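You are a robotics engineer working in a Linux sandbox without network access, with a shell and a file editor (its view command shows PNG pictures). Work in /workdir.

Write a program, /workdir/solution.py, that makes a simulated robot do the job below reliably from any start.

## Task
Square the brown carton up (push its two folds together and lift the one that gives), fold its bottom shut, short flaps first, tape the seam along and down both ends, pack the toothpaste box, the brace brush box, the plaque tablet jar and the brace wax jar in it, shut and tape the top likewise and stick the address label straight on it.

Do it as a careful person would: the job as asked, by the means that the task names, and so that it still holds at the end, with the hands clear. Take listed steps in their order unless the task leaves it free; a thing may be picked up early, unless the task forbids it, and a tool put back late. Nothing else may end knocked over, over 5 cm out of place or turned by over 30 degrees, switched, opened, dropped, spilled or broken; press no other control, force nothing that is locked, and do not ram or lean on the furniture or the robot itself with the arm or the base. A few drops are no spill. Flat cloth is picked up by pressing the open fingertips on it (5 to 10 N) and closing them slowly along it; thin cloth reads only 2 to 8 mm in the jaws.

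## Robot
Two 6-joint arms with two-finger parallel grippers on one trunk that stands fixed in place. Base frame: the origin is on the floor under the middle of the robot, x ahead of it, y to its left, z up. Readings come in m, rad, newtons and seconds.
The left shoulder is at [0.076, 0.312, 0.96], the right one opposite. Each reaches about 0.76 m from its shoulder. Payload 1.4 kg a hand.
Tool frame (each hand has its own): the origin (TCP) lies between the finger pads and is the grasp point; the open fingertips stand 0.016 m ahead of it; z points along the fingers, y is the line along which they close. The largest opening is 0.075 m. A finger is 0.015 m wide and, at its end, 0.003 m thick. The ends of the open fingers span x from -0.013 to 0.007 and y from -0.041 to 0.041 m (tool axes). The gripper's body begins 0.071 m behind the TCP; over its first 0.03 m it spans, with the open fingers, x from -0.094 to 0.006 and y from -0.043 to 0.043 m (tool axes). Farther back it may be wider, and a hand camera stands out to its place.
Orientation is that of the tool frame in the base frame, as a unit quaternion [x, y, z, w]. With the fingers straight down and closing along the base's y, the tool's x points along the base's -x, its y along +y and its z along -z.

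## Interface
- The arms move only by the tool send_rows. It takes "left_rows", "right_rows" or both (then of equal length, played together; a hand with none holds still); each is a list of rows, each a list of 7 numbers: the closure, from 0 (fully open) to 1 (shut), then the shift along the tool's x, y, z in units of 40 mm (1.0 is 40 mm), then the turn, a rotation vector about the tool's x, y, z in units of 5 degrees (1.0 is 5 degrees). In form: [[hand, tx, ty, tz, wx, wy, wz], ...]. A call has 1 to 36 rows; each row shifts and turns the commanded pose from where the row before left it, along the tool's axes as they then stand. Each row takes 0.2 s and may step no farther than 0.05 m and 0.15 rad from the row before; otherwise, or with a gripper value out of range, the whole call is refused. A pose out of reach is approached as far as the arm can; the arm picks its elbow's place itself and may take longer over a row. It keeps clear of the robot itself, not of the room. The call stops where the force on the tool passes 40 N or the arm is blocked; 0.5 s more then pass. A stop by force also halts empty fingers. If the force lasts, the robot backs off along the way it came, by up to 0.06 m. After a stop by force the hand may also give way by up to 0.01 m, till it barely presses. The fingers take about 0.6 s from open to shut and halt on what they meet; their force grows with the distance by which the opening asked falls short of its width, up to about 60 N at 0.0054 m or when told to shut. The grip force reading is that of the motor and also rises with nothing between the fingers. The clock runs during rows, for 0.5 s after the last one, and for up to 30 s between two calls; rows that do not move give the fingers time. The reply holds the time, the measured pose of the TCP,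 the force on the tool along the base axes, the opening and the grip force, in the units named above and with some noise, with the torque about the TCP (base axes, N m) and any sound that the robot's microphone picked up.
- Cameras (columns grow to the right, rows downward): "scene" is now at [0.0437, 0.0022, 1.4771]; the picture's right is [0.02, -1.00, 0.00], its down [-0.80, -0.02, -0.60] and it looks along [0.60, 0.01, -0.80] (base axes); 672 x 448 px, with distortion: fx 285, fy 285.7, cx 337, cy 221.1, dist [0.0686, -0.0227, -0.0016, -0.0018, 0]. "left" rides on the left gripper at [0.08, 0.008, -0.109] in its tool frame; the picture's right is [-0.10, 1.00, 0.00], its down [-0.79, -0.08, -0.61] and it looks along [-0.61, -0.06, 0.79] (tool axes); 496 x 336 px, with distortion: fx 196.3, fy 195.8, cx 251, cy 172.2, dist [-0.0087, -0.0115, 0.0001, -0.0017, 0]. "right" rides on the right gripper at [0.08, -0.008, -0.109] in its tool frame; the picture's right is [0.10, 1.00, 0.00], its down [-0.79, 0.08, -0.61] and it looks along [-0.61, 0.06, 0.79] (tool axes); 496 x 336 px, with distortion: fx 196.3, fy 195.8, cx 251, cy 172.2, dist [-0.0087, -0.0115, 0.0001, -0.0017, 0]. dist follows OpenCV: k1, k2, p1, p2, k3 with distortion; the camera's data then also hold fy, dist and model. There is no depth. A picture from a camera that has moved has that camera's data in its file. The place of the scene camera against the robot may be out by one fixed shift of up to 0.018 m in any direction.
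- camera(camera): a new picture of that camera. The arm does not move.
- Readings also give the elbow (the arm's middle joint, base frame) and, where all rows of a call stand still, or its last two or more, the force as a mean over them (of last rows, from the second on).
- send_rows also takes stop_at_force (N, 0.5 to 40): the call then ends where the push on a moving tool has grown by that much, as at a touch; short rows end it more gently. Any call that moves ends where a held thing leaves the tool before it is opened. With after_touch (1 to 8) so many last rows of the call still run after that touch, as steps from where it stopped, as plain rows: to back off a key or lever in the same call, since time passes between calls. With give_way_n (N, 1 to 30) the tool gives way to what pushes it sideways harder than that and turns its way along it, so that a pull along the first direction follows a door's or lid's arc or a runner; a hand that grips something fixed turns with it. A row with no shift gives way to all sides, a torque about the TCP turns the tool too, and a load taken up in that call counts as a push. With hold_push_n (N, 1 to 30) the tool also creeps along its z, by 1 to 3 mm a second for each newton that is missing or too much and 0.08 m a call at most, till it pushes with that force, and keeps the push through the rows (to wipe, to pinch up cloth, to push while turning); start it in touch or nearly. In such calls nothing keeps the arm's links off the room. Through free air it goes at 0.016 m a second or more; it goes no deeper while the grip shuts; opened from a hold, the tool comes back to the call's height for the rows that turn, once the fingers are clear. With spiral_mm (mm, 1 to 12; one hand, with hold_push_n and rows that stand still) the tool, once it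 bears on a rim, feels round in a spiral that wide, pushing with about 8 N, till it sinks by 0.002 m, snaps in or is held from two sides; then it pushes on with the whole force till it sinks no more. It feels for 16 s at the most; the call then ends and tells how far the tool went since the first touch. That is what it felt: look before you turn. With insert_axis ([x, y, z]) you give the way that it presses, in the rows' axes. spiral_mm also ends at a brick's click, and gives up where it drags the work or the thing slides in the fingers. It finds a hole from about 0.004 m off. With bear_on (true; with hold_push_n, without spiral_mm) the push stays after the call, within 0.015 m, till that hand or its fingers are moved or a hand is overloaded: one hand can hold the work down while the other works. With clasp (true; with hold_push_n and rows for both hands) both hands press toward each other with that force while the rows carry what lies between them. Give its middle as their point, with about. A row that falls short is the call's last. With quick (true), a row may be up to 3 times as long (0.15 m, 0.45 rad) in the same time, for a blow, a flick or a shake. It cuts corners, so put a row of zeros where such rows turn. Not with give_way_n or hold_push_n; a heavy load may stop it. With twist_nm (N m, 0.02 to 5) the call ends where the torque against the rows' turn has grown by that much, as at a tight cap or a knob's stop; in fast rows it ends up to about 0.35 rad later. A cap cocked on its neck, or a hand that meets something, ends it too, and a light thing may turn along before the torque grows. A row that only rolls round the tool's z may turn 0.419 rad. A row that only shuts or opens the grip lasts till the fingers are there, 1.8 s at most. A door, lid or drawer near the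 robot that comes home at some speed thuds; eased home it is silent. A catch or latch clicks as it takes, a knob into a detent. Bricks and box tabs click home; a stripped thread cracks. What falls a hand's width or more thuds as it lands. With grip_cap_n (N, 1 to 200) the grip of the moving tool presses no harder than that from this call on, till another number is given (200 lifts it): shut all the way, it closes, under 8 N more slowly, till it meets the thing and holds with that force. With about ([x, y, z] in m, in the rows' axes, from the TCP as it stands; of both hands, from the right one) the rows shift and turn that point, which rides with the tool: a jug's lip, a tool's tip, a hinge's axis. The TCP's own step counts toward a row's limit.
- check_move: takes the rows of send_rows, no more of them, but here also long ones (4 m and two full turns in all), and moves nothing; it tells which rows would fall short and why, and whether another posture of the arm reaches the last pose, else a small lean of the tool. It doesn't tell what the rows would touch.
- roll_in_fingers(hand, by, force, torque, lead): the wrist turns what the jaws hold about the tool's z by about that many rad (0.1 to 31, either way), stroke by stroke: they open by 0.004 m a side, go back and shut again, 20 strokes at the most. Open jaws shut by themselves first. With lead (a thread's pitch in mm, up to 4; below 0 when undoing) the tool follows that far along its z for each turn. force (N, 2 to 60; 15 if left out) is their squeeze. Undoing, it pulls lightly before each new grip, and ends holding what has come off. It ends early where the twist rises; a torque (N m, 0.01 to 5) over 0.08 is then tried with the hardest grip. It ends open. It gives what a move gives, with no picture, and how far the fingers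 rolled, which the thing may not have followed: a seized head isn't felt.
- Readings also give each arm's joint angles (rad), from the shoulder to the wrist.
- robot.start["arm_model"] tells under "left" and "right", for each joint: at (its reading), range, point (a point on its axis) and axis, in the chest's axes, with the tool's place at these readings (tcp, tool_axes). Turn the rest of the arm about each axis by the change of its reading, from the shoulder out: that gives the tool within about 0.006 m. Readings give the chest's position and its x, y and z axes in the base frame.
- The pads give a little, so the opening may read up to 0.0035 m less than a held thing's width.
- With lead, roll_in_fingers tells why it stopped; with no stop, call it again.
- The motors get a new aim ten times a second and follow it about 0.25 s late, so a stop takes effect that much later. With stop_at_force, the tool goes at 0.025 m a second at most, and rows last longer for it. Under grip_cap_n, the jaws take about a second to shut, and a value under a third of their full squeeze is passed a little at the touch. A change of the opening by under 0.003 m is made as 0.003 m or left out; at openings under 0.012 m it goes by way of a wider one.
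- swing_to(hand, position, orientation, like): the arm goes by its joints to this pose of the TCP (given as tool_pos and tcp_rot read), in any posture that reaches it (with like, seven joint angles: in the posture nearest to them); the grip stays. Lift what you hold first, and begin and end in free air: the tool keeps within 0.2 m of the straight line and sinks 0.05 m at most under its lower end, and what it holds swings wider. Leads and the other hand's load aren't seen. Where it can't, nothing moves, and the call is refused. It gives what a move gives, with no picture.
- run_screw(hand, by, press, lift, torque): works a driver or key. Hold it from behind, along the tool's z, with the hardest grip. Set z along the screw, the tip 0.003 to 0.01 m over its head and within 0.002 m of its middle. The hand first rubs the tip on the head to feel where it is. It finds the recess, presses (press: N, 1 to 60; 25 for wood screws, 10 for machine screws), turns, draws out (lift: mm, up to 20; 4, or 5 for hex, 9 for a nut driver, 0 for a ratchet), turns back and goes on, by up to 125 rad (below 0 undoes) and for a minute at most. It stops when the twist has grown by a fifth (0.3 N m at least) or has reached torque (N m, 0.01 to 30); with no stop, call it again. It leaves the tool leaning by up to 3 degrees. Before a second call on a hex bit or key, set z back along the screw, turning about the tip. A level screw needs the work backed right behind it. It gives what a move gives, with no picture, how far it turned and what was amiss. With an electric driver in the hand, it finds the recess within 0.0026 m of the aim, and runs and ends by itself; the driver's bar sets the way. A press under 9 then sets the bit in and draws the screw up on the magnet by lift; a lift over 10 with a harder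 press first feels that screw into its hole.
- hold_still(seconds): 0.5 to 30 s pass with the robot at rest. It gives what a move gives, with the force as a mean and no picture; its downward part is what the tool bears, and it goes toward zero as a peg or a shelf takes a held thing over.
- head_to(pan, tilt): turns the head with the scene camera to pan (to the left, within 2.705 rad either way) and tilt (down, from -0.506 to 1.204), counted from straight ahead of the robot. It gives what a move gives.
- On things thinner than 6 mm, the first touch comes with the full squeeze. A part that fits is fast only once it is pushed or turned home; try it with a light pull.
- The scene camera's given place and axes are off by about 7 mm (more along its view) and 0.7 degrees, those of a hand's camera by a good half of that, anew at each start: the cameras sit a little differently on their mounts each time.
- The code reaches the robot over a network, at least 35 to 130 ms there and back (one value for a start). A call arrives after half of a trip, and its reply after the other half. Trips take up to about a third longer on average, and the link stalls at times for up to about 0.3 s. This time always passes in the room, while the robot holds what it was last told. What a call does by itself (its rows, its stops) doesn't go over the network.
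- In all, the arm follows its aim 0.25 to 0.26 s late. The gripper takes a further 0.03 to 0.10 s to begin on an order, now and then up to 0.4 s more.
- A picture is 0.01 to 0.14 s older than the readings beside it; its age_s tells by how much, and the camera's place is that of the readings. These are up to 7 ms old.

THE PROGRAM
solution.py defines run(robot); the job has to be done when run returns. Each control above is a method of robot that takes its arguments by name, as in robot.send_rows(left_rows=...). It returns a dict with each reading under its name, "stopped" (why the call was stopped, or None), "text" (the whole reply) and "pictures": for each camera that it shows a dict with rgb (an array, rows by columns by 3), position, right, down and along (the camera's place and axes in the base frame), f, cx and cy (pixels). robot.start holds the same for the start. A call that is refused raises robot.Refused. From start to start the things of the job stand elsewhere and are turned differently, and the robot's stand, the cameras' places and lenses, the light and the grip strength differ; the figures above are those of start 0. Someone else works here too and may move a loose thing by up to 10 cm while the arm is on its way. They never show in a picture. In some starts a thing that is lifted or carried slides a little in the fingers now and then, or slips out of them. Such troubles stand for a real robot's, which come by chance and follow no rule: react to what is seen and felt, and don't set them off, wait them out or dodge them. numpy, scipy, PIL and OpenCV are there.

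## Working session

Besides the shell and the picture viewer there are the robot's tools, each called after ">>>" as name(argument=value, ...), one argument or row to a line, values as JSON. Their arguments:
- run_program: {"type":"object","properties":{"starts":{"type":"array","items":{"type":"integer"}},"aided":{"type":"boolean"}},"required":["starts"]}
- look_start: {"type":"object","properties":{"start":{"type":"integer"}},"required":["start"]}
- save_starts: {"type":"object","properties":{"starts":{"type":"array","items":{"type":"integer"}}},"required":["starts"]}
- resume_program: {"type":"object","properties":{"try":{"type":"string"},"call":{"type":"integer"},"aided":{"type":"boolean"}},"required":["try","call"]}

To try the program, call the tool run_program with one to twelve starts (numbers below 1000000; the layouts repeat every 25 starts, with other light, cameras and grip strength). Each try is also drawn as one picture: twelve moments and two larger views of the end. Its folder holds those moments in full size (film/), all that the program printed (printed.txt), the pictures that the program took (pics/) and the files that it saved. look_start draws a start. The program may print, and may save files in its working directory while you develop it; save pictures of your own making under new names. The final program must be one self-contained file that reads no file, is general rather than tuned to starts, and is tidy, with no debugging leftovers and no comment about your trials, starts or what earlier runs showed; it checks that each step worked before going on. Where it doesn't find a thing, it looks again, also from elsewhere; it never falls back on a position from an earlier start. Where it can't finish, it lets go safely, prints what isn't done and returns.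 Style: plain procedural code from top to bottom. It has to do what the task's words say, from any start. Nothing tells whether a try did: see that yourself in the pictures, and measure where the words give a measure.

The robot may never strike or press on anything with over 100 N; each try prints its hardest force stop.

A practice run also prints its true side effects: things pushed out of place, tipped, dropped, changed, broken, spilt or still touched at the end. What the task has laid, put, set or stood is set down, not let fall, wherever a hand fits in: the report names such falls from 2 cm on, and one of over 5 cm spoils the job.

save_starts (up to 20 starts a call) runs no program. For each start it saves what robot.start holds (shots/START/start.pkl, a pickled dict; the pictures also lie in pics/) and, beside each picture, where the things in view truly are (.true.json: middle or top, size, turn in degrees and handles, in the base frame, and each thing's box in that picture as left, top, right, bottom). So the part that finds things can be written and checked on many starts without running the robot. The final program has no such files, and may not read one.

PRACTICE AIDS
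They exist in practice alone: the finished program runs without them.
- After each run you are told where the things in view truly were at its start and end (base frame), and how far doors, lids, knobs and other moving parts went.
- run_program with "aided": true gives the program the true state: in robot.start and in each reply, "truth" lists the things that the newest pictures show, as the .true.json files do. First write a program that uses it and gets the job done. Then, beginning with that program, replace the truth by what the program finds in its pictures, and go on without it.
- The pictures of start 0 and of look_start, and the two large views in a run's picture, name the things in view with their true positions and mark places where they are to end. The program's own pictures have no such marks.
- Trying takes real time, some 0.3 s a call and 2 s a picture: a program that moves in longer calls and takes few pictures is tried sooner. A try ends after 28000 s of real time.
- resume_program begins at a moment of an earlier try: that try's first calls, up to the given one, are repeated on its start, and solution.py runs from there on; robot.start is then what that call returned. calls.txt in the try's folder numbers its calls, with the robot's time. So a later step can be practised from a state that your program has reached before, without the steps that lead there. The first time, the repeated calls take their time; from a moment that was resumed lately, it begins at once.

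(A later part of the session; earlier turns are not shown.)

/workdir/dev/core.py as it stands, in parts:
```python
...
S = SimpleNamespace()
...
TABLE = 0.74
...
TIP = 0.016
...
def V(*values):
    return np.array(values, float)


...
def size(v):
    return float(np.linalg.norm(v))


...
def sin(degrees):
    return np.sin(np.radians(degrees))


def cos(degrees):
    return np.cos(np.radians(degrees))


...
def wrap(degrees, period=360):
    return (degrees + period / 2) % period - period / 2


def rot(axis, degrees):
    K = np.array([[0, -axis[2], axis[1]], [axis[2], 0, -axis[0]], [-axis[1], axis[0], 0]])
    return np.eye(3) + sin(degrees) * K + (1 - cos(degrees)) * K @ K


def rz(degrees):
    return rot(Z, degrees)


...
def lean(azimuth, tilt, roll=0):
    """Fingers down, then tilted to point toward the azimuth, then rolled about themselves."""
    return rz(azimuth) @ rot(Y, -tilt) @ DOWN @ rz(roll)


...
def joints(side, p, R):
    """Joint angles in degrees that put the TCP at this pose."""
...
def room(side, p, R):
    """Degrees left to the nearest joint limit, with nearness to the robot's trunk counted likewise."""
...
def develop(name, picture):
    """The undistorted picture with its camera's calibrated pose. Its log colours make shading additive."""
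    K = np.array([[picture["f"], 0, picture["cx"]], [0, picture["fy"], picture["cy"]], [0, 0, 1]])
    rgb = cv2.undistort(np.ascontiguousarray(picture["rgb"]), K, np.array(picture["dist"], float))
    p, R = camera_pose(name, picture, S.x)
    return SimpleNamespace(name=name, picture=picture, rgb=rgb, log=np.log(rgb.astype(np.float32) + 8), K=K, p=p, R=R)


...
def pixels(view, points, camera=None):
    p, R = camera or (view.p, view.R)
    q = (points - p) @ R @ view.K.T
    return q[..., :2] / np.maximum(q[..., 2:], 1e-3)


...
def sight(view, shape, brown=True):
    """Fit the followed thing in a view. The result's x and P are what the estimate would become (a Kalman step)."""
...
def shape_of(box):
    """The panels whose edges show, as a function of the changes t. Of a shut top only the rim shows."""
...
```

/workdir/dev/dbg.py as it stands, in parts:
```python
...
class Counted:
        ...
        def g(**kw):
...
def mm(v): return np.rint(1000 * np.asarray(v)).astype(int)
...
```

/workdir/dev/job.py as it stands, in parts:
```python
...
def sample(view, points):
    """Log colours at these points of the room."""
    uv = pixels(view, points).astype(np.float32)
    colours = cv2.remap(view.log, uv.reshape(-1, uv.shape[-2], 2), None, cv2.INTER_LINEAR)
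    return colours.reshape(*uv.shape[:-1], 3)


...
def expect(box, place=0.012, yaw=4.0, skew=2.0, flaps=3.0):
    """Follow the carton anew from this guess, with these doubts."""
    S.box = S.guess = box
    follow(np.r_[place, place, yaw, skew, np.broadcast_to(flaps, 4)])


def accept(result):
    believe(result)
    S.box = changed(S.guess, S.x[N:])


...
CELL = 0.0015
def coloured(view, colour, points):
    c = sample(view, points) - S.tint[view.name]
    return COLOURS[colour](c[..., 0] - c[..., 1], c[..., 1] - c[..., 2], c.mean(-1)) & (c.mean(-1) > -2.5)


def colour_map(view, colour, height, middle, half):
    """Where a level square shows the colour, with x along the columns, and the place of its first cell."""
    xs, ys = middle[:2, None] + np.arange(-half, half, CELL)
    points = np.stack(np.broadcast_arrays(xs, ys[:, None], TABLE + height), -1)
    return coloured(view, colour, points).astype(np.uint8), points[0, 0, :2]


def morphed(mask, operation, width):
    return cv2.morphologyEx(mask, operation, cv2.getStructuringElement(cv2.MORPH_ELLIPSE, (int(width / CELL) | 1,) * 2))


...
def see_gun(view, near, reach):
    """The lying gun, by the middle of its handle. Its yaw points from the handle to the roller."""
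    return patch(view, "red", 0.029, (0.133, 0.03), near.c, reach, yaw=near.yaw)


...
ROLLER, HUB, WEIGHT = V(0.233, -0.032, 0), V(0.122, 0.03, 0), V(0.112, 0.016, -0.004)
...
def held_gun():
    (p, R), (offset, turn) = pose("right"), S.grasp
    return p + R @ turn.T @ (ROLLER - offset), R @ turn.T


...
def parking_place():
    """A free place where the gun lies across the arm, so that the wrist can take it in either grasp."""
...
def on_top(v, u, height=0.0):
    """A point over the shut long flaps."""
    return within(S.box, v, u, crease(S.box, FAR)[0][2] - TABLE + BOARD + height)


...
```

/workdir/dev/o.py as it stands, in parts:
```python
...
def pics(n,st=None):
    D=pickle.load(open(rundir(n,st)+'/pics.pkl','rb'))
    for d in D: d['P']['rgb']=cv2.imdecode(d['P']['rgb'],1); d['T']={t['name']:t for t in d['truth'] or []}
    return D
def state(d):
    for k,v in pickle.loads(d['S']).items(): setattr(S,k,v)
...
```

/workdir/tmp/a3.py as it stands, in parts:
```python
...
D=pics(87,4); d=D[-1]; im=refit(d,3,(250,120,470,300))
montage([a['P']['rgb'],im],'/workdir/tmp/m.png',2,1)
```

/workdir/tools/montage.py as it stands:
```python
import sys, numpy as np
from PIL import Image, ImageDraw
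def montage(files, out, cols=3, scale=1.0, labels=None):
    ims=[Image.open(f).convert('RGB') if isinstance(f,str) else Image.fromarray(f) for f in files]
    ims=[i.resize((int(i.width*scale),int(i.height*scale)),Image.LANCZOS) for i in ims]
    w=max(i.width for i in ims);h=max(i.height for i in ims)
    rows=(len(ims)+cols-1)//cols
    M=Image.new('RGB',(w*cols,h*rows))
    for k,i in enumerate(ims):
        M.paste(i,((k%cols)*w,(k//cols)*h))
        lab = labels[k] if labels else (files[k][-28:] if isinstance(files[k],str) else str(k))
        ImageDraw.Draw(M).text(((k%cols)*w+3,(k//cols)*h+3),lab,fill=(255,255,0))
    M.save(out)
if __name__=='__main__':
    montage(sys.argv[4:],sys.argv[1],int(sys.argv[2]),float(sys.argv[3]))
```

```bash
cd /workdir; cat > tmp/a.py <<'E'
exec(open('/workdir/dev/o.py').read())
D=pics(98,12); state(D[30]); S.x[:]=0
for z in (1.0,1.03,1.06):
  for roll in (0,90,180):
    print(z,roll,[ (r,int(joints('right',V(0.06+r,-0.3,z),lean(0,0,roll))[3]),int(joints('right',V(0.06+r,-0.3,z),lean(0,0,roll))[2])) for r in (0.2,0.25,0.3,0.35,0.4,0.45)])
for tilt in (0,15,30,45,55):
    rs=np.arange(0.3,0.8,0.005); ok=[r for r in rs if room('right',V(0.06+r,-0.3,0.795)-TIP*lean(0,tilt)[:,2],lean(0,tilt))>2]; print(tilt,min(ok),max(ok))
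for st in (8,10,11,12):
    D=pics(98,st); state(D[-1]); print(st,mm(S.home.c),S.home.yaw,mm(S.feeder.c),mm(S.bench.c),S.front); p=parking_place(); print(mm(p.c),p.yaw)
E
python3 tmp/a.py; cat dev/balls.py | head -50; cat dev/dry.py | head -80
```

```text
1.0 0 [(0.2, 80, 105), (0.25, 80, 94), (0.3, 82, 81), (0.35, 87, 64), (0.4, 99, 33), (0.45, 106, 13)]
1.0 90 [(0.2, 81, 112), (0.25, 80, 103), (0.3, 80, 92), (0.35, 82, 78), (0.4, 88, 60), (0.45, 105, 21)]
1.0 180 [(0.2, 85, 119), (0.25, 81, 112), (0.3, 80, 103), (0.35, 80, 92), (0.4, 83, 77), (0.45, 89, 58)]
1.03 0 [(0.2, 87, 98), (0.25, 87, 87), (0.3, 89, 73), (0.35, 95, 53), (0.4, 112, 13), (0.45, 109, 13)]
1.03 90 [(0.2, 88, 105), (0.25, 86, 96), (0.3, 87, 84), (0.35, 90, 70), (0.4, 97, 48), (0.45, 111, 13)]
1.03 180 [(0.2, 92, 111), (0.25, 88, 104), (0.3, 86, 95), (0.35, 87, 84), (0.4, 90, 69), (0.45, 98, 46)]
1.06 0 [(0.2, 93, 89), (0.25, 94, 78), (0.3, 97, 62), (0.35, 106, 37), (0.4, 114, 13), (0.45, 111, 13)]
1.06 90 [(0.2, 95, 96), (0.25, 93, 87), (0.3, 94, 75), (0.35, 98, 59), (0.4, 110, 28), (0.45, 114, 13)]
1.06 180 [(0.2, 98, 103), (0.25, 95, 96), (0.3, 93, 87), (0.35, 94, 74), (0.4, 98, 58), (0.45, 112, 23)]
0 0.3 0.48000000000000015
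15 0.3 0.5450000000000002
30 0.3 0.6150000000000002
45 0.3 0.6800000000000004
55 0.3 0.7150000000000003
8 [ 430 -293  740] 0.0 [ 572 -429  740] [465  20 740] 0.3057303332337671
[ 385 -415  740] 65.51387042753426
10 [ 430 -287  740] 5.194424084153894 [ 488 -442  740] [465  20 740] 0.31479955873978205
[ 340 -370  740] 52.963756532073546
11 [ 372 -317  740] 7.028392073759221 [ 451 -480  740] [465 -10 740] 0.25150838203665105
[ 295 -385  740] 56.11483488614458
12 [ 406 -335  740] -1.1691381251978328 [ 456 -474  740] [465  -5 740] 0.2657539427758283
[ 295 -385  740] 47.11483488614458
"""offline sphere model; exec after o.py"""
def hand_balls(w):
    b=[(x,s*(w/2+y),z,r) for s in (1,-1) for x,y,z,r in ((-0.002,0.002,0.011,0.006),(-0.007,0.004,-0.006,0.012),(-0.016,0.006,-0.03,0.02),(-0.012,0.01,-0.055,0.018),(-0.042,0.01,-0.053,0.02),(-0.072,0.012,-0.066,0.018))]
    b+=[(x,y,-0.08,0.02) for x in (-0.076,-0.044,-0.012) for y in (-0.028,0.028)]
    b+=[(-0.044,0,z,0.033) for z in (-0.105,-0.135,-0.165,-0.19)]+[(0.09,0,-0.118,0.022),(0.015,0,-0.125,0.012),(0.045,0,-0.125,0.012)]
    return np.array(b)
def placed(b,p,R): return np.c_[p+b[:,:3]@R.T,b[:,3]]
def arm_balls(side,p,R,w=0):
    j2,j3,j4,wr=links(side,joints(side,p,R))[2][1:5]
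    L=[np.r_[a+(b-a)*f,r] for a,b,n,r in ((j2,j3,6,0.05),(j3,j4,6,0.045),(j4,wr,2,0.045)) for f in np.linspace(0,1,n)]
    return np.vstack([placed(hand_balls(w or 0),p,R),L])
GUNB=np.array([(x,-0.018,0,0.015) for x in np.arange(-0.143,-0.02,0.02)]+[(0.03+0.027*np.cos(a),0.012+0.027*np.sin(a),0,0.03) for a in np.arange(6)*np.pi/3]+[(0.141,-0.05,z,0.015) for z in (-0.016,0.012)]+[(0.11,-0.035,z,0.02) for z in (-0.012,0.008)]+[(0.08,-0.02,z,0.022) for z in (-0.01,0.008)])-V(0.141,-0.05,0,0)
def apart(A,B): return (np.linalg.norm(A[:,None,:3]-B[None,:,:3],axis=2)-A[:,None,3]-B[None,:,3]).min()
POLE=np.array([(0,0,z,0.04) for z in np.arange(0.9,1.45,0.04)])
def from_box(A,box,h,half=(0.0735,0.1035)):
    q=(A[:,:3]-box.c-h/2*Z)@rz(box.yaw); return (np.linalg.norm(np.maximum(abs(q)-V(*half,h/2),0),axis=1)-A[:,3]).min()
"""dry run: perfect robot, no vision; logs joint room and clearances per function"""
exec(open('/workdir/dev/o.py').read()); exec(open('/workdir/dev/balls.py').read())
import inspect as _i, collections
LOG=[]
def frames():
    f=sys._getframe(1)
    while f: yield SimpleNamespace(function=f.f_code.co_name); f=f.f_back
say=tr=mark=lambda *a,**k:None
where=lab=lambda:()
def require(c,w): pass
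def look(n): S.view=None
def glance(*a): return True
def find_carton(*g,**k): rest(); S.box=S.guess=g[0]; return S.box
def see_gun(v,near,r): return SimpleNamespace(c=near.c,yaw=near.yaw)
def see_item(v,item,near,r):
    o={'blue':(0.098,0),'green':(0.015,0),'purple':(-0.08,0.04),'orange':(-0.08,-0.038)}[item.colour]
    return SimpleNamespace(c=S.tray.c+V(*o,0),yaw=270 if item.off_middle else None,sides=item.sides,score=1)
def overhang(*a): return 0
def coloured(*a): return np.ones(9999)
def patch(v,colour,h,sides,near,*a,**k): return SimpleNamespace(c=on_table(near),yaw=k.get('yaw',0))
def seen_from(*a): return None
def read_pose(side): return S.aim[side]
def opening(side): return S.gap[side] or 0.02
def play(paths,**o):
    names=[f.function for f in frames() if f.function not in ('play','travel','go','swing','grip','<module>','whole','both','slide','drag','<dictcomp>','attempt','<lambda>')]
    for k in range(max(map(len,paths.values()))):
        dev={}
        for side,path in paths.items():
            q,Q,g=path[min(k,len(path)-1)]; p,R=WANT.get(q.tobytes(),(q,Q)); a,A=S.aim[side]; S.aim[side]=(q,Q); S.gap[side]=g; dev[side]=(size(q-p+(Q-R)@S.pivot[side]),size(turn_of(R.T@Q)),size(q-a),size(turn_of(A.T@Q)))
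        LOG.append(SimpleNamespace(f='<'.join(names[:2]),moving=list(paths),dev=dev,aim=dict(S.aim),gap=dict(S.gap),box=copy.deepcopy(S.box),gun=S.gun,grasp=getattr(S,'grasp',None),round=S.round,call=S.n))
    S.n+=1
_loaded=loaded; LOADS=[True]
def loaded(side,p,R,*l): return _loaded(side,p,R,*l) if LOADS[0] else (p,R)
def layout(tx,ty,fx=0.02,gyaw=0):
    S.x=np.zeros(N); S.aim={s:REST[s] for s in SIDES}; S.gap={s:JAWS for s in SIDES}; S.pivot={s:TIP*Z for s in SIDES}; S.heard=[]; S.taped=False; S.round=0; S.grasp=None; S.n=0; S.held=dict.fromkeys(SIDES)
    S.tray=SimpleNamespace(c=on_table(V(tx,ty)),yaw=90); S.home=S.gun=SimpleNamespace(c=on_table(V(tx-0.087,ty-0.56)),yaw=gyaw); S.feeder=SimpleNamespace(c=on_table(V(tx+fx,ty-0.72)),yaw=0); S.front=tx-0.2
    S.box=carton(V(tx-0.03,ty-0.25),5,178,lying=True); LOG.clear(); plan()
def limit(side,p,R):
    q=joints(side,p,R); m=np.minimum(q-LIMITS[:,0],LIMITS[:,1]-q); r=room(side,p,R)
    return r,(f'J{m.argmin()+1}' if r>=m.min()-1e-6 else 'trunk')
def slab(A,c,half,h,yaw=0): return from_box(A,SimpleNamespace(c=on_table(c),yaw=yaw),h,half)
def gun_balls(e):
    if e.grasp is None: return placed(GUNB,*lying(e.gun))
    p,R=e.aim['right']; G=R@e.grasp[1].T; return placed(GUNB,p+G@(ROLLER-e.grasp[0]),G)
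def report(tag,rmin=4,cmin=0.004,only=None):
    W=collections.OrderedDict(); t=S.tray.c
    card=np.array([(t[0]+0.20+0.6*z+0.02,y,TABLE+z-0.01,0.02) for z in np.arange(0,0.3,0.03) for y in t[1]-0.25+np.arange(-0.2,0.21,0.03)])
    for e in LOG:
        if only and not any(o in e.f for o in only): continue
        B=LOADS[0] or {s:arm_balls(s,*e.aim[s],e.gap[s]) for s in SIDES}; g=gun_balls(e); w=W.setdefault((e.round,e.f),{})
        def note(k,v,lim,sc=1000):
            if v<lim and v*sc<w.get(k,(1e9,))[0]: w[k]=(v*sc,e.call)
        for s in e.moving:
            r,j=limit(s,*e.aim[s]); d=e.dev[s]; note(f'{s[0]}{j}',r,0,1); note(f'{s[0]}{j}mm',-d[0],-0.002); note(f'{s[0]}{j}lean',-d[1],-2,1); note(f'{s[0]}STEP',-d[2],-0.049); note(f'{s[0]}TURN',-d[3],-8.5,1)
            if LOADS[0]: continue
            A=B[s]
            note(f'{s[0]}-shirts',slab(A,t+V(-0.015,0.23,0),(0.1,0.085),0.063),cmin)
            if 'label' not in e.f: note(f'{s[0]}-feeder',slab(A,S.feeder.c,(0.06,0.06),0.076),cmin)
            note(f'{s[0]}-card',apart(A,card),cmin)
            if e.round==0 or 'stand' in e.f: note(f'{s[0]}-items',min(slab(A,t+V(*o,0),h,z) for o,h,z in (((0.098,0),(0.018,0.0625),0.034),((0.015,0),(0.0225,0.045),0.026),((-0.08,0.04),(0.018,0.018),0.044),((-0.08,-0.038),(0.019,0.019),0.036))),cmin)
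            if not(s=='right' and (e.grasp or 'gun' in e.f)): note(f'{s[0]}-gun',apart(A,g),cmin)
            note(f'{s[0]}-table',(A[12:,2]-A[12:,3]).min()-TABLE,0)
        if LOADS[0]:
            if len(e.moving)==2 or 'tape' in e.f or 'label' in e.f: note('AIMS',apart(*[arm_balls(s,*e.aim[s],e.gap[s]) for s in SIDES]),0.02)
            continue
        note('arms',apart(B['left'],B['right']),cmin)
        if e.grasp:
            note('gun-larm',apart(B['left'],g),cmin); note('gun-feeder',slab(g,S.feeder.c,(0.06,0.06),0.076),cmin); note('gun-card',apart(g,card),cmin); note('gun-pole',apart(g,POLE),cmin)
            if 'tape_' not in e.f or 'gun' in e.f or g[-5,2]>TABLE+0.1 and size((g[-5,:3]-e.box.c)[:2])>0.17: note('gun-box',from_box(g,e.box,(0.106 if e.box.lower else 0.176)+0.04*('first' in e.f)) if not e.box.lying else 1,cmin)
    return W
def both(tx,ty,job=None,rmin=4,cmin=0.004,**k):
    W={}
    for on in (True,False):
        LOADS[0]=on; layout(tx,ty,**k); (job or whole)()
        for key,w in report('',rmin,cmin).items():
            for a,v in w.items(): W.setdefault(key,{})[a]=min(v,W.get(key,{}).get(a,v))
    print(f'## {tx} {ty}:',' ; '.join(f"{r}{f.split('<')[0]}: "+' '.join(f'{k}={v[0]:.0f}' for k,v in w.items()) for (r,f),w in W.items() if w))
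def see_label(v,h,near,r,yaw=0): return SimpleNamespace(c=on_table(near) if near.any() else np.zeros(3),yaw=yaw,score=1)
def rips(): S.r=getattr(S,'r',0)+5; return S.r
def felt(side,flap,near): return min(near+14,57.9) if near<57 else 70,LEVER
```

```bash
cd /workdir; cp dev/job.py tmp/job_98.py; cp dev/core.py tmp/core_98.py; cat tools/ed.py; cat > tmp/g.py <<'E'
def gun_marks(side):
    """Points of the lying gun: on its handle, around it, on the rim of its roll, and on its hub. Upside down, side is -1."""
    handle = [V(x, 0, 0.04) for x in np.linspace(-0.06, 0.04, 8)]
    around = [V(x, y, 0.035) for x in (-0.06, -0.02, 0.02) for y in (-0.03, 0.03)] + [V(-0.085, 0, 0.035)] * 2
    roll = [HUB + V(0.048 * cos(a), 0.048 * sin(a), 0.048) for a in range(-15, 196, 30)]
    hub = [HUB + V(0.025 * cos(a), 0.025 * sin(a), 0.055) for a in range(0, 360, 45)]
    return np.array([handle, around, roll, hub]) * V(1, side, 1)


def match_gun(view, near, reach):
    mask, origin = colour_map(view, "red", 0.04, near, reach)
    rows, columns = np.nonzero(morphed(mask, cv2.MORPH_OPEN, 0.012)[::3, ::3])
    if not len(rows): return None
    places, found = np.c_[origin + 3 * CELL * np.c_[columns, rows], np.full(len(rows), TABLE)], []
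    for side in (1, -1):
        for yaw in range(-180, 180, 4):
            points = places[:, None, None] + gun_marks(side) @ rz(yaw).T
            red, tape = coloured(view, "red", points).mean(2).T, coloured(view, "orange", points[:, 2]).mean(1)
            score = red[0] - red[1] + tape + red[2] / 2 + (red[3] > 0.7) * side / 4
            found += [(score.max(), *places[score == score.max()].mean(0), yaw, side)]
    found = np.array(sorted(found, reverse=True))
    best = found[0]
    alike = found[(found[:, 0] > best[0] - 0.01) & (found[:, 5] == best[5]) & (abs(wrap(found[:, 4] - best[4])) < 20)]
    return SimpleNamespace(c=alike[:, 1:4].mean(0), yaw=best[4] + wrap(alike[:, 4] - best[4]).mean(), side=int(best[5]), score=best[0], rival=found[found[:,5]!=best[5]][0,0])
E
cat > tmp/a.py <<'E'
exec(open('/workdir/dev/o.py').read()); exec(open('/workdir/tmp/g.py').read())
for run,st in ((98,8),(98,11),(95,5),(95,7),(88,0)):
    D=pics(run,st); print(run,st); k=0
    for i,d in enumerate(D):
        if d['n']<20 or run==88 and d['n']<325: continue
        state(d)
        if d['name']=='left' or getattr(S,'held',{}).get('right'): continue
        v=develop(d['name'],d['P']); 
        if d['name']=='scene':
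            k+=1
            if k%6 and not (run==95 and st==5 and d['n']==245 or run==88): continue
        elif size((v.p-S.gun.c)[:2])>0.16 or v.p[2]>1.05: continue
        t=time.time(); g=match_gun(v,V(0.55,-0.2) if d['name']=='scene' else S.gun.c,0.45 if d['name']=='scene' else 0.15); t=time.time()-t
        o=see_gun(v,g,0.1) if g else None
        print(' ',d['n'],d['name'],g and (mm(g.c[:2]),round(g.yaw),g.side,round(g.score,2),round(g.rival,2)),o and (mm((g.c-o.c)@rz(o.yaw))[:2],round(g.yaw-o.yaw)),f'{t:.1f}s')
E
python3 tmp/a.py 2>&1 | sed 's/np.float64//g;s/array//g'
```

```text
class Ed:
    def __init__(s,p): s.p='/workdir/dev/'+p+'.py'; s.s=open(s.p).read()
    def __call__(s,a,b,n=1):
        assert s.s.count(a)==n,(a,s.s.count(a)); s.s=s.s.replace(a,b); s.save()
    def span(s,a,b,new):
        i=s.s.index(a); j=s.s.index(b,i); s.s=s.s[:i]+new+s.s[j:]; s.save()
    def save(s): open(s.p,'w').write(s.s)
98 8
  74 scene (([ 420, -287]), -2, 1, (2.12), (1.62)) (([0, 1]), -2) 0.4s
  167 right (([ 417, -290]), -6, 1, (1.88), (1.5)) (([-14,   2]), -6) 0.3s
  178 right (([ 380, -427]), 64, 1, (2.25), (1.25)) (([ 6, -2]), -1) 0.3s
  223 scene (([ 383, -421]), 64, 1, (2.25), (1.62)) (([6, 1]), -3) 0.4s
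  231 right (([ 381, -424]), 62, 1, (2.0), (1.12)) (([ 3, -1]), -3) 0.3s
  312 scene (([ 376, -420]), 64, 1, (2.25), (1.62)) (([6, 1]), -1) 0.4s
  366 scene (([ 377, -420]), 64, 1, (2.25), (1.62)) (([6, 0]), -1) 0.4s
  465 scene (([ 376, -419]), 64, 1, (2.25), (1.62)) (([7, 1]), -2) 0.4s
  489 right (([ 372, -423]), 62, 1, (2.25), (1.25)) (([2, 1]), -2) 0.3s
  504 right (([ 382, -435]), 64, 1, (2.25), (1.25)) (([ 6, -1]), -2) 0.3s
  544 right (([ 383, -430]), 64, 1, (1.75), (1.5)) (([-1, -5]), -1) 0.2s
  557 right (([ 532, -249]), -12, -1, (1.0), (0.88)) None 0.2s
  559 right None None 0.0s
98 11
  22 right (([ 352, -326]), 4, 1, (1.81), (1.5)) (([-21,  -6]), -3) 0.3s
  101 scene (([ 399, -337]), -4, 1, (2.25), (1.5)) (([0, 0]), -4) 0.3s
  170 right (([ 403, -345]), -2, 1, (1.88), (1.5)) (([-13,  -3]), -2) 0.3s
  181 right (([ 288, -401]), 54, 1, (2.25), (1.25)) (([ 5, -2]), -2) 0.3s
  183 right (([ 285, -403]), 54, 1, (2.25), (1.25)) (([ 3, -3]), -1) 0.3s
  230 scene (([ 292, -389]), 54, 1, (2.25), (1.5)) (([5, 1]), -4) 0.3s
  303 scene (([ 292, -389]), 52, 1, (2.25), (1.5)) (([5, 2]), -6) 0.3s
  373 scene (([ 293, -390]), 54, 1, (2.25), (1.62)) (([5, 0]), -5) 0.3s
  442 right (([ 293, -393]), 54, 1, (2.0), (1.12)) (([ 2, -2]), -1) 0.2s
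  482 right (([ 290, -400]), 48, 1, (1.62), (1.38)) (([-15,  -3]), -7) 0.3s
  493 scene (([ 360, -313]), 4, 1, (2.12), (1.5)) (([-3,  0]), -3) 0.4s
  495 right (([ 382, -332]), 24, -1, (1.25), (1.19)) None 0.2s
  497 right None None 0.0s
95 5
  74 scene (([ 420, -312]), -4, 1, (2.25), (1.5)) (([4, 0]), -4) 0.4s
  159 scene (([ 415, -310]), -4, 1, (2.12), (1.5)) (([-2,  3]), -4) 0.4s
  200 right (([ 416, -319]), -8, 1, (2.06), (1.5)) (([-11,  -2]), -7) 0.3s
  211 right (([ 366, -442]), 62, 1, (2.25), (1.25)) (([ 6, -3]), 1) 0.3s
  245 scene (([ 732, -219]), 126, 1, (2.0), (1.5)) (([13, -1]), 0) 0.4s
  253 right None None 0.0s
  256 scene (([ 732, -219]), 126, 1, (2.0), (1.44)) (([13, -1]), 0) 0.3s
  264 right None None 0.0s
  275 right None None 0.0s
95 7
  22 right (([ 445, -230]), -4, 1, (1.81), (1.5)) (([-23,   0]), -8) 0.3s
  101 scene (([ 460, -229]), -4, 1, (2.25), (1.5)) (([-5,  5]), -4) 0.4s
  170 right (([ 462, -234]), -4, 1, (2.0), (1.5)) (([-15,   3]), -4) 0.3s
  181 right (([ 511, -535]), 40, 1, (2.25), (1.25)) (([ 8, -1]), -1) 0.3s
  183 right (([ 506, -537]), 42, 1, (2.12), (1.12)) (([ 2, -1]), 1) 0.3s
  230 scene (([ 512, -530]), 34, 1, (2.25), (1.62)) (([2, 4]), -14) 0.4s
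  303 scene (([ 512, -530]), 34, 1, (2.25), (1.62)) (([2, 4]), -15) 0.4s
  402 scene (([ 512, -530]), 34, 1, (2.25), (1.62)) (([2, 4]), -14) 0.4s
  426 right (([ 507, -537]), 42, 1, (2.25), (1.12)) (([2, 2]), 0) 0.3s
  466 right (([ 515, -536]), 36, 1, (1.75), (1.44)) (([-11,  -2]), -5) 0.3s
  481 right None None 0.0s
88 0
  326 scene (([ 828, -337]), -156, -1, (1.62), (1.38)) None 0.2s
  328 right None None 0.0s
  330 scene (([ 828, -337]), -156, -1, (1.62), (1.38)) None 0.2s
  331 scene (([ 828, -337]), -156, -1, (1.62), (1.44)) None 0.2s
```

```bash
cd /workdir; cat > tmp/h.py <<'E'
def gun_in_hand(view):
    (roller, G), (offset, turn), found = held_gun(), S.grasp, []
    marks = np.array([[HUB + V(-0.057 * cos(a), -0.057 * sin(a), z) for a in range(20, 121, 5)] for z in (-0.021, 0.021, -0.027, 0.027)])
    shifts = np.arange(-0.012, 0.0121, 0.001)[:, None] * Z
    for angle in np.arange(-15, 15.1, 0.5):
        points = offset - ROLLER + shifts[:, None, None] + (marks - offset) @ rot(Y, angle).T
        scores = coloured(view, "orange", roller + points @ G.T).mean(2) @ V(1, 1, -1, -1) / 2
        found += [(score, shift[2], angle) for score, shift in zip(scores, shifts)]
    found=np.array(found); best=found[:,0].max()
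    return found[found[:,0]>best-0.03].mean(0), found[found[:,0]>best-0.03].std(0)
E
cat > tmp/a.py <<'E'
exec(open('/workdir/dev/o.py').read()); exec(open('/workdir/tmp/h.py').read())
for run,st in ((98,8),(98,10),(98,11),(98,12),(95,5),(95,7),(95,17),(95,6),(94,14)):
    D=pics(run,st)
    for i,d in enumerate(D):
        state(d)
        if d['name']!='left' or S.held['right']!='gun': continue
        v=develop('left',d['P']); r=sight(v,shape_of(S.guess)); accept(r); v=develop('left',d['P'])
        m,sd=gun_in_hand(v); off=-(m[1]-0.186*sin(m[2]))
        # tape offset afterwards
        out=''
        for e in D[i+1:]:
            state(e)
            if e['name']=='scene' and not S.held['right'] and S.box.upper.min()>80:
                w=develop('scene',e['P']); rr=sight(w,shape_of(S.guess)); accept(rr); w=develop('scene',e['P'])
                vs=np.arange(-0.05,0.05,0.001); c=coloured(w,'orange',np.array([[on_top(a,u) for a in vs] for u in (-0.08,-0.05,0,0.05)]))
                out=[int(round(1000*vs[k].mean())) if k.any() else None for k in c]; break
        print(run,st,d['n'],f'score {m[0]:.2f} shift {m[1]*1000:.1f}+-{sd[1]*1000:.1f} angle {m[2]:.1f}+-{sd[2]:.1f} roller v {off*1000:.0f}',out)
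E
python3 tmp/a.py 2>&1 | sed 's/np.float64//g;s/array//g'
```

```text
98 8 186 score 0.62 shift -3.3+-1.2 angle 4.3+-1.2 roller v 17 [-48, -30, 13, 44]
98 8 239 score 0.60 shift -3.0+-1.3 angle -0.8+-1.2 roller v 0 [-48, -30, 13, 44]
98 8 512 score 0.68 shift -0.7+-1.6 angle 0.0+-1.6 roller v 1 [0, 1, 1, 1]
98 10 211 score 0.63 shift -2.2+-1.8 angle 1.9+-1.5 roller v 8 [None, -32, 11, 43]
98 10 442 score 0.65 shift -4.1+-1.0 angle 0.5+-1.0 roller v 6 [1, 1, 1, 1]
98 11 191 score 0.67 shift -3.2+-1.3 angle -1.0+-1.2 roller v -0 [None, -38, -1, 36]
98 11 450 score 0.74 shift -0.5+-1.0 angle -1.2+-1.0 roller v -3 [1, 1, 1, 1]
98 12 177 score 0.55 shift -3.8+-1.2 angle 0.8+-1.1 roller v 6 [-46, -29, 15, 44]
98 12 421 score 0.55 shift -5.1+-2.2 angle 0.1+-1.6 roller v 5 [2, 2, 1, 1]
95 5 219 score 0.55 shift -7.0+-2.5 angle -1.0+-1.6 roller v 4 
95 7 191 score 0.56 shift -2.4+-1.7 angle -1.8+-1.1 roller v -4 [None, -37, -1, 36]
95 7 434 score 0.53 shift 0.1+-2.5 angle -1.3+-2.0 roller v -4 [1, 1, 1, 1]
95 17 175 score 0.50 shift -0.1+-4.4 angle 1.0+-2.8 roller v 3 [None, -34, 7, 40]
95 17 409 score 0.48 shift -1.1+-4.8 angle 0.3+-3.5 roller v 2 [1, 2, 1, 2]
95 6 188 score 0.63 shift -7.0+-1.7 angle 0.3+-1.3 roller v 8 [-48, -33, 2, 35]
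95 6 488 score 0.63 shift -8.0+-0.8 angle -1.5+-0.8 roller v 3 
95 6 550 score 0.55 shift -6.0+-0.7 angle -2.2+-0.6 roller v -1 
95 6 612 score 0.61 shift -4.1+-1.8 angle -0.5+-1.2 roller v 3 
95 6 645 score 0.56 shift -7.4+-1.0 angle -2.5+-1.0 roller v -1 
94 14 232 score 0.55 shift -4.0+-2.5 angle 0.0+-1.8 roller v 4 [None, -36, 1, 36]
94 14 555 score 0.70 shift -2.3+-0.5 angle 0.3+-0.6 roller v 3 [1, 1, 1, 2]
```

```bash
cd /workdir; cat > tmp/a.py <<'E'
exec(open('/workdir/dev/o.py').read())
ims=[];labs=[]; ims2=[]
for run,st in ((98,8),(98,10),(98,11),(98,12),(95,5),(95,17),(95,6)):
    D=pics(run,st); k=0
    for i,d in enumerate(D):
        state(d)
        if d['name']!='left' or S.held['right']!='gun' or k>1: continue
        k+=1
        v=develop('left',d['P']); r=sight(v,shape_of(S.guess)); accept(r); v=develop('left',d['P'])
        roller,G=held_gun()
        P=np.array([[HUB+V(0.057*cos(a),-0.057*sin(a),z)-ROLLER for z in np.arange(-0.055,0.055,0.001)] for a in np.arange(180,0,-1.)])
        P=np.r_[P,[[V(x,np.interp(x,[0.165,0.233],[-0.005,-0.044]),z)-ROLLER for z in np.arange(-0.055,0.055,0.001)] for x in np.arange(0.165,0.233,0.001)]]
        P=roller+P@G.T
        im=cv2.remap(v.rgb,pixels(v,P).astype(np.float32),None,cv2.INTER_CUBIC); m=coloured(v,'orange',P)
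        c=sample(v,P)-S.tint['left']; w=np.clip((c[...,0]-c[...,2])*200+80,0,255).astype(np.uint8)
        im[:,[31,79]]=im[:,[31,79]]//2+128
        ims.append(np.r_[im,np.repeat(w[...,None],3,2),np.repeat(m[...,None]*np.uint8(255),3,2)]); labs.append(f"{st}:{d['n']}")
montage(ims,'/workdir/tmp/m.png',14,1.0,labs)
E
python3 tmp/a.py 2>&1 | sed 's/np.float64//g;s/array//g'
```

```text
(no output)
```

View /workdir/tmp/m.png

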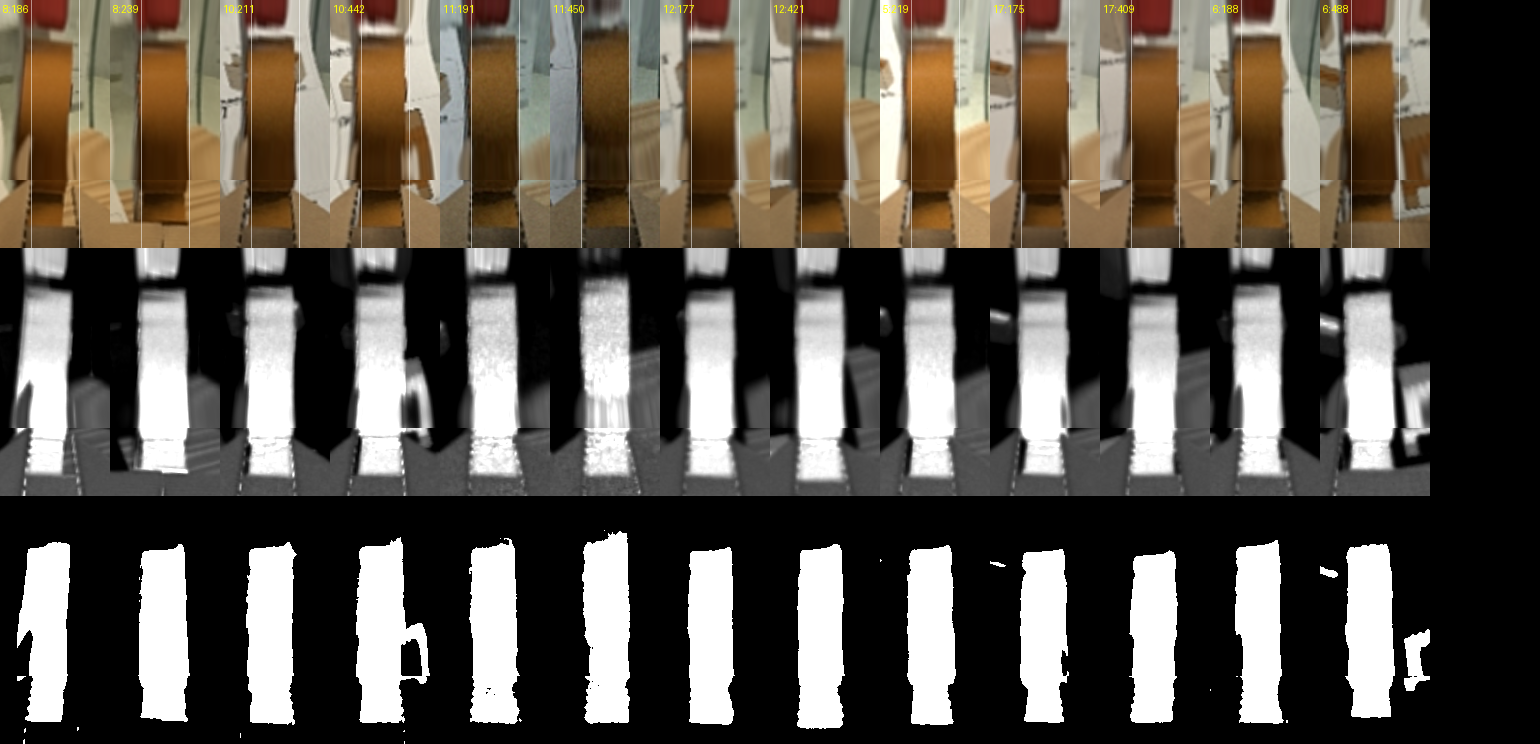

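```bash
cd /workdir; cat > tmp/h.py <<'E'
def gun_in_hand(view):
    (roller, G), (offset, turn), found = held_gun(), S.grasp, []
    marks = np.array([[HUB + V(0.057 * cos(a), -0.057 * sin(a), z) for a in range(0, 126, 5)] for z in (-0.02, 0.02, -0.025, 0.025)])
    shifts = np.arange(-0.012, 0.0121, 0.001)[:, None] * Z
    for angle in np.arange(-20, 20.1, 0.5):
        points = offset - ROLLER + shifts[:, None, None] + (marks - offset) @ rot(Y, angle).T
        scores = coloured(view, "orange", roller + points @ G.T).mean(2) @ V(1, 1, -1, -1) / 2
        found += [(score, shift[2], angle) for score, shift in zip(scores, shifts)]
    found=np.array(found); best=found[:,0].max()
    return found[found[:,0]>best-0.05].mean(0), found[found[:,0]>best-0.05].std(0)
E
cat > tmp/a.py <<'E'
exec(open('/workdir/dev/o.py').read()); exec(open('/workdir/tmp/h.py').read())
for run,st in ((98,8),(98,10),(98,11),(98,12),(95,5),(95,7),(95,17),(95,6),(94,14)):
    D=pics(run,st)
    for i,d in enumerate(D):
        state(d)
        if d['name']!='left' or S.held['right']!='gun': continue
        v=develop('left',d['P']); r=sight(v,shape_of(S.guess)); accept(r); v=develop('left',d['P'])
        m,sd=gun_in_hand(v); off=-(m[1]-0.186*sin(m[2]))
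        out=''
        for e in D[i+1:]:
            state(e)
            if e['name']=='scene' and not S.held['right']:
                S.box.upper[:]=90; expect(S.box,flaps=1); S.taped=True
                w=develop('scene',e['P']); rr=sight(w,shape_of(S.guess)); accept(rr); w=develop('scene',e['P'])
                vs=np.arange(-0.05,0.05,0.001); c=coloured(w,'orange',np.array([[on_top(a,u) for a in vs] for u in (-0.08,-0.05,0,0.05)]))
                out=[int(round(1000*vs[k].mean())) if k.any() else None for k in c]; break
        print(run,st,d['n'],f'score {m[0]:.2f} shift {m[1]*1000:.1f}+-{sd[1]*1000:.1f} angle {m[2]:.1f}+-{sd[2]:.1f} roller v {off*1000:.0f}',out)
E
python3 tmp/a.py 2>&1 | sed 's/np.float64//g;s/array//g'
```

```text
98 8 186 score 0.72 shift -1.5+-3.2 angle 5.9+-2.6 roller v 21 [None, None, None, None]
98 8 239 score 0.88 shift -2.5+-1.7 angle -0.2+-0.9 roller v 2 [0, 1, 1, 1]
98 8 512 score 0.79 shift -1.4+-2.8 angle 0.1+-1.8 roller v 2 [0, 1, 1, 1]
98 10 211 score 0.99 shift -3.2+-1.7 angle 1.2+-1.0 roller v 7 [1, 1, 2, 1]
98 10 442 score 0.92 shift -3.5+-1.1 angle 0.8+-0.6 roller v 6 [1, 1, 1, 1]
98 11 191 score 0.97 shift -3.7+-1.8 angle -1.4+-1.1 roller v -1 [1, 1, 2, 2]
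98 11 450 score 0.84 shift -1.1+-2.2 angle -1.5+-1.5 roller v -4 [1, 1, 1, 1]
98 12 177 score 0.96 shift -4.8+-1.5 angle -0.4+-1.0 roller v 4 [1, 1, 1, 1]
98 12 421 score 0.98 shift -4.7+-1.3 angle 0.1+-0.9 roller v 5 [1, 2, 1, 2]
95 5 219 score 0.98 shift -5.5+-1.1 angle -0.6+-0.7 roller v 3 [2, 2, 2, 1]
95 7 191 score 0.97 shift -2.5+-1.1 angle -2.2+-0.6 roller v -5 [1, 2, 2, 2]
95 7 434 score 0.83 shift 2.0+-1.2 angle 0.2+-0.8 roller v -1 [1, 1, 1, 1]
95 17 175 score 0.86 shift -0.2+-1.7 angle 1.6+-1.4 roller v 5 [1, 1, 1, 2]
95 17 409 score 0.87 shift -0.5+-1.1 angle 0.5+-0.6 roller v 2 [1, 1, 1, 2]
95 6 188 score 0.81 shift -7.0+-2.2 angle 0.0+-1.3 roller v 7 [1, 1, 1, 2]
95 6 488 score 0.94 shift -8.0+-1.6 angle -1.5+-1.1 roller v 3 [None, 24, None, None]
95 6 550 score 0.93 shift -5.6+-1.4 angle -2.0+-0.9 roller v -1 [None, None, None, None]
95 6 612 score 0.97 shift -5.2+-1.9 angle -1.4+-0.9 roller v 1 [None, None, None, None]
95 6 645 score 0.88 shift -7.5+-2.1 angle -2.9+-1.2 roller v -2 
94 14 232 score 0.99 shift -5.7+-1.0 angle -1.6+-0.6 roller v 1 [1, 1, 2, 2]
94 14 555 score 0.98 shift -3.7+-2.3 angle -0.8+-1.5 roller v 1 [1, 1, 1, 1]
```

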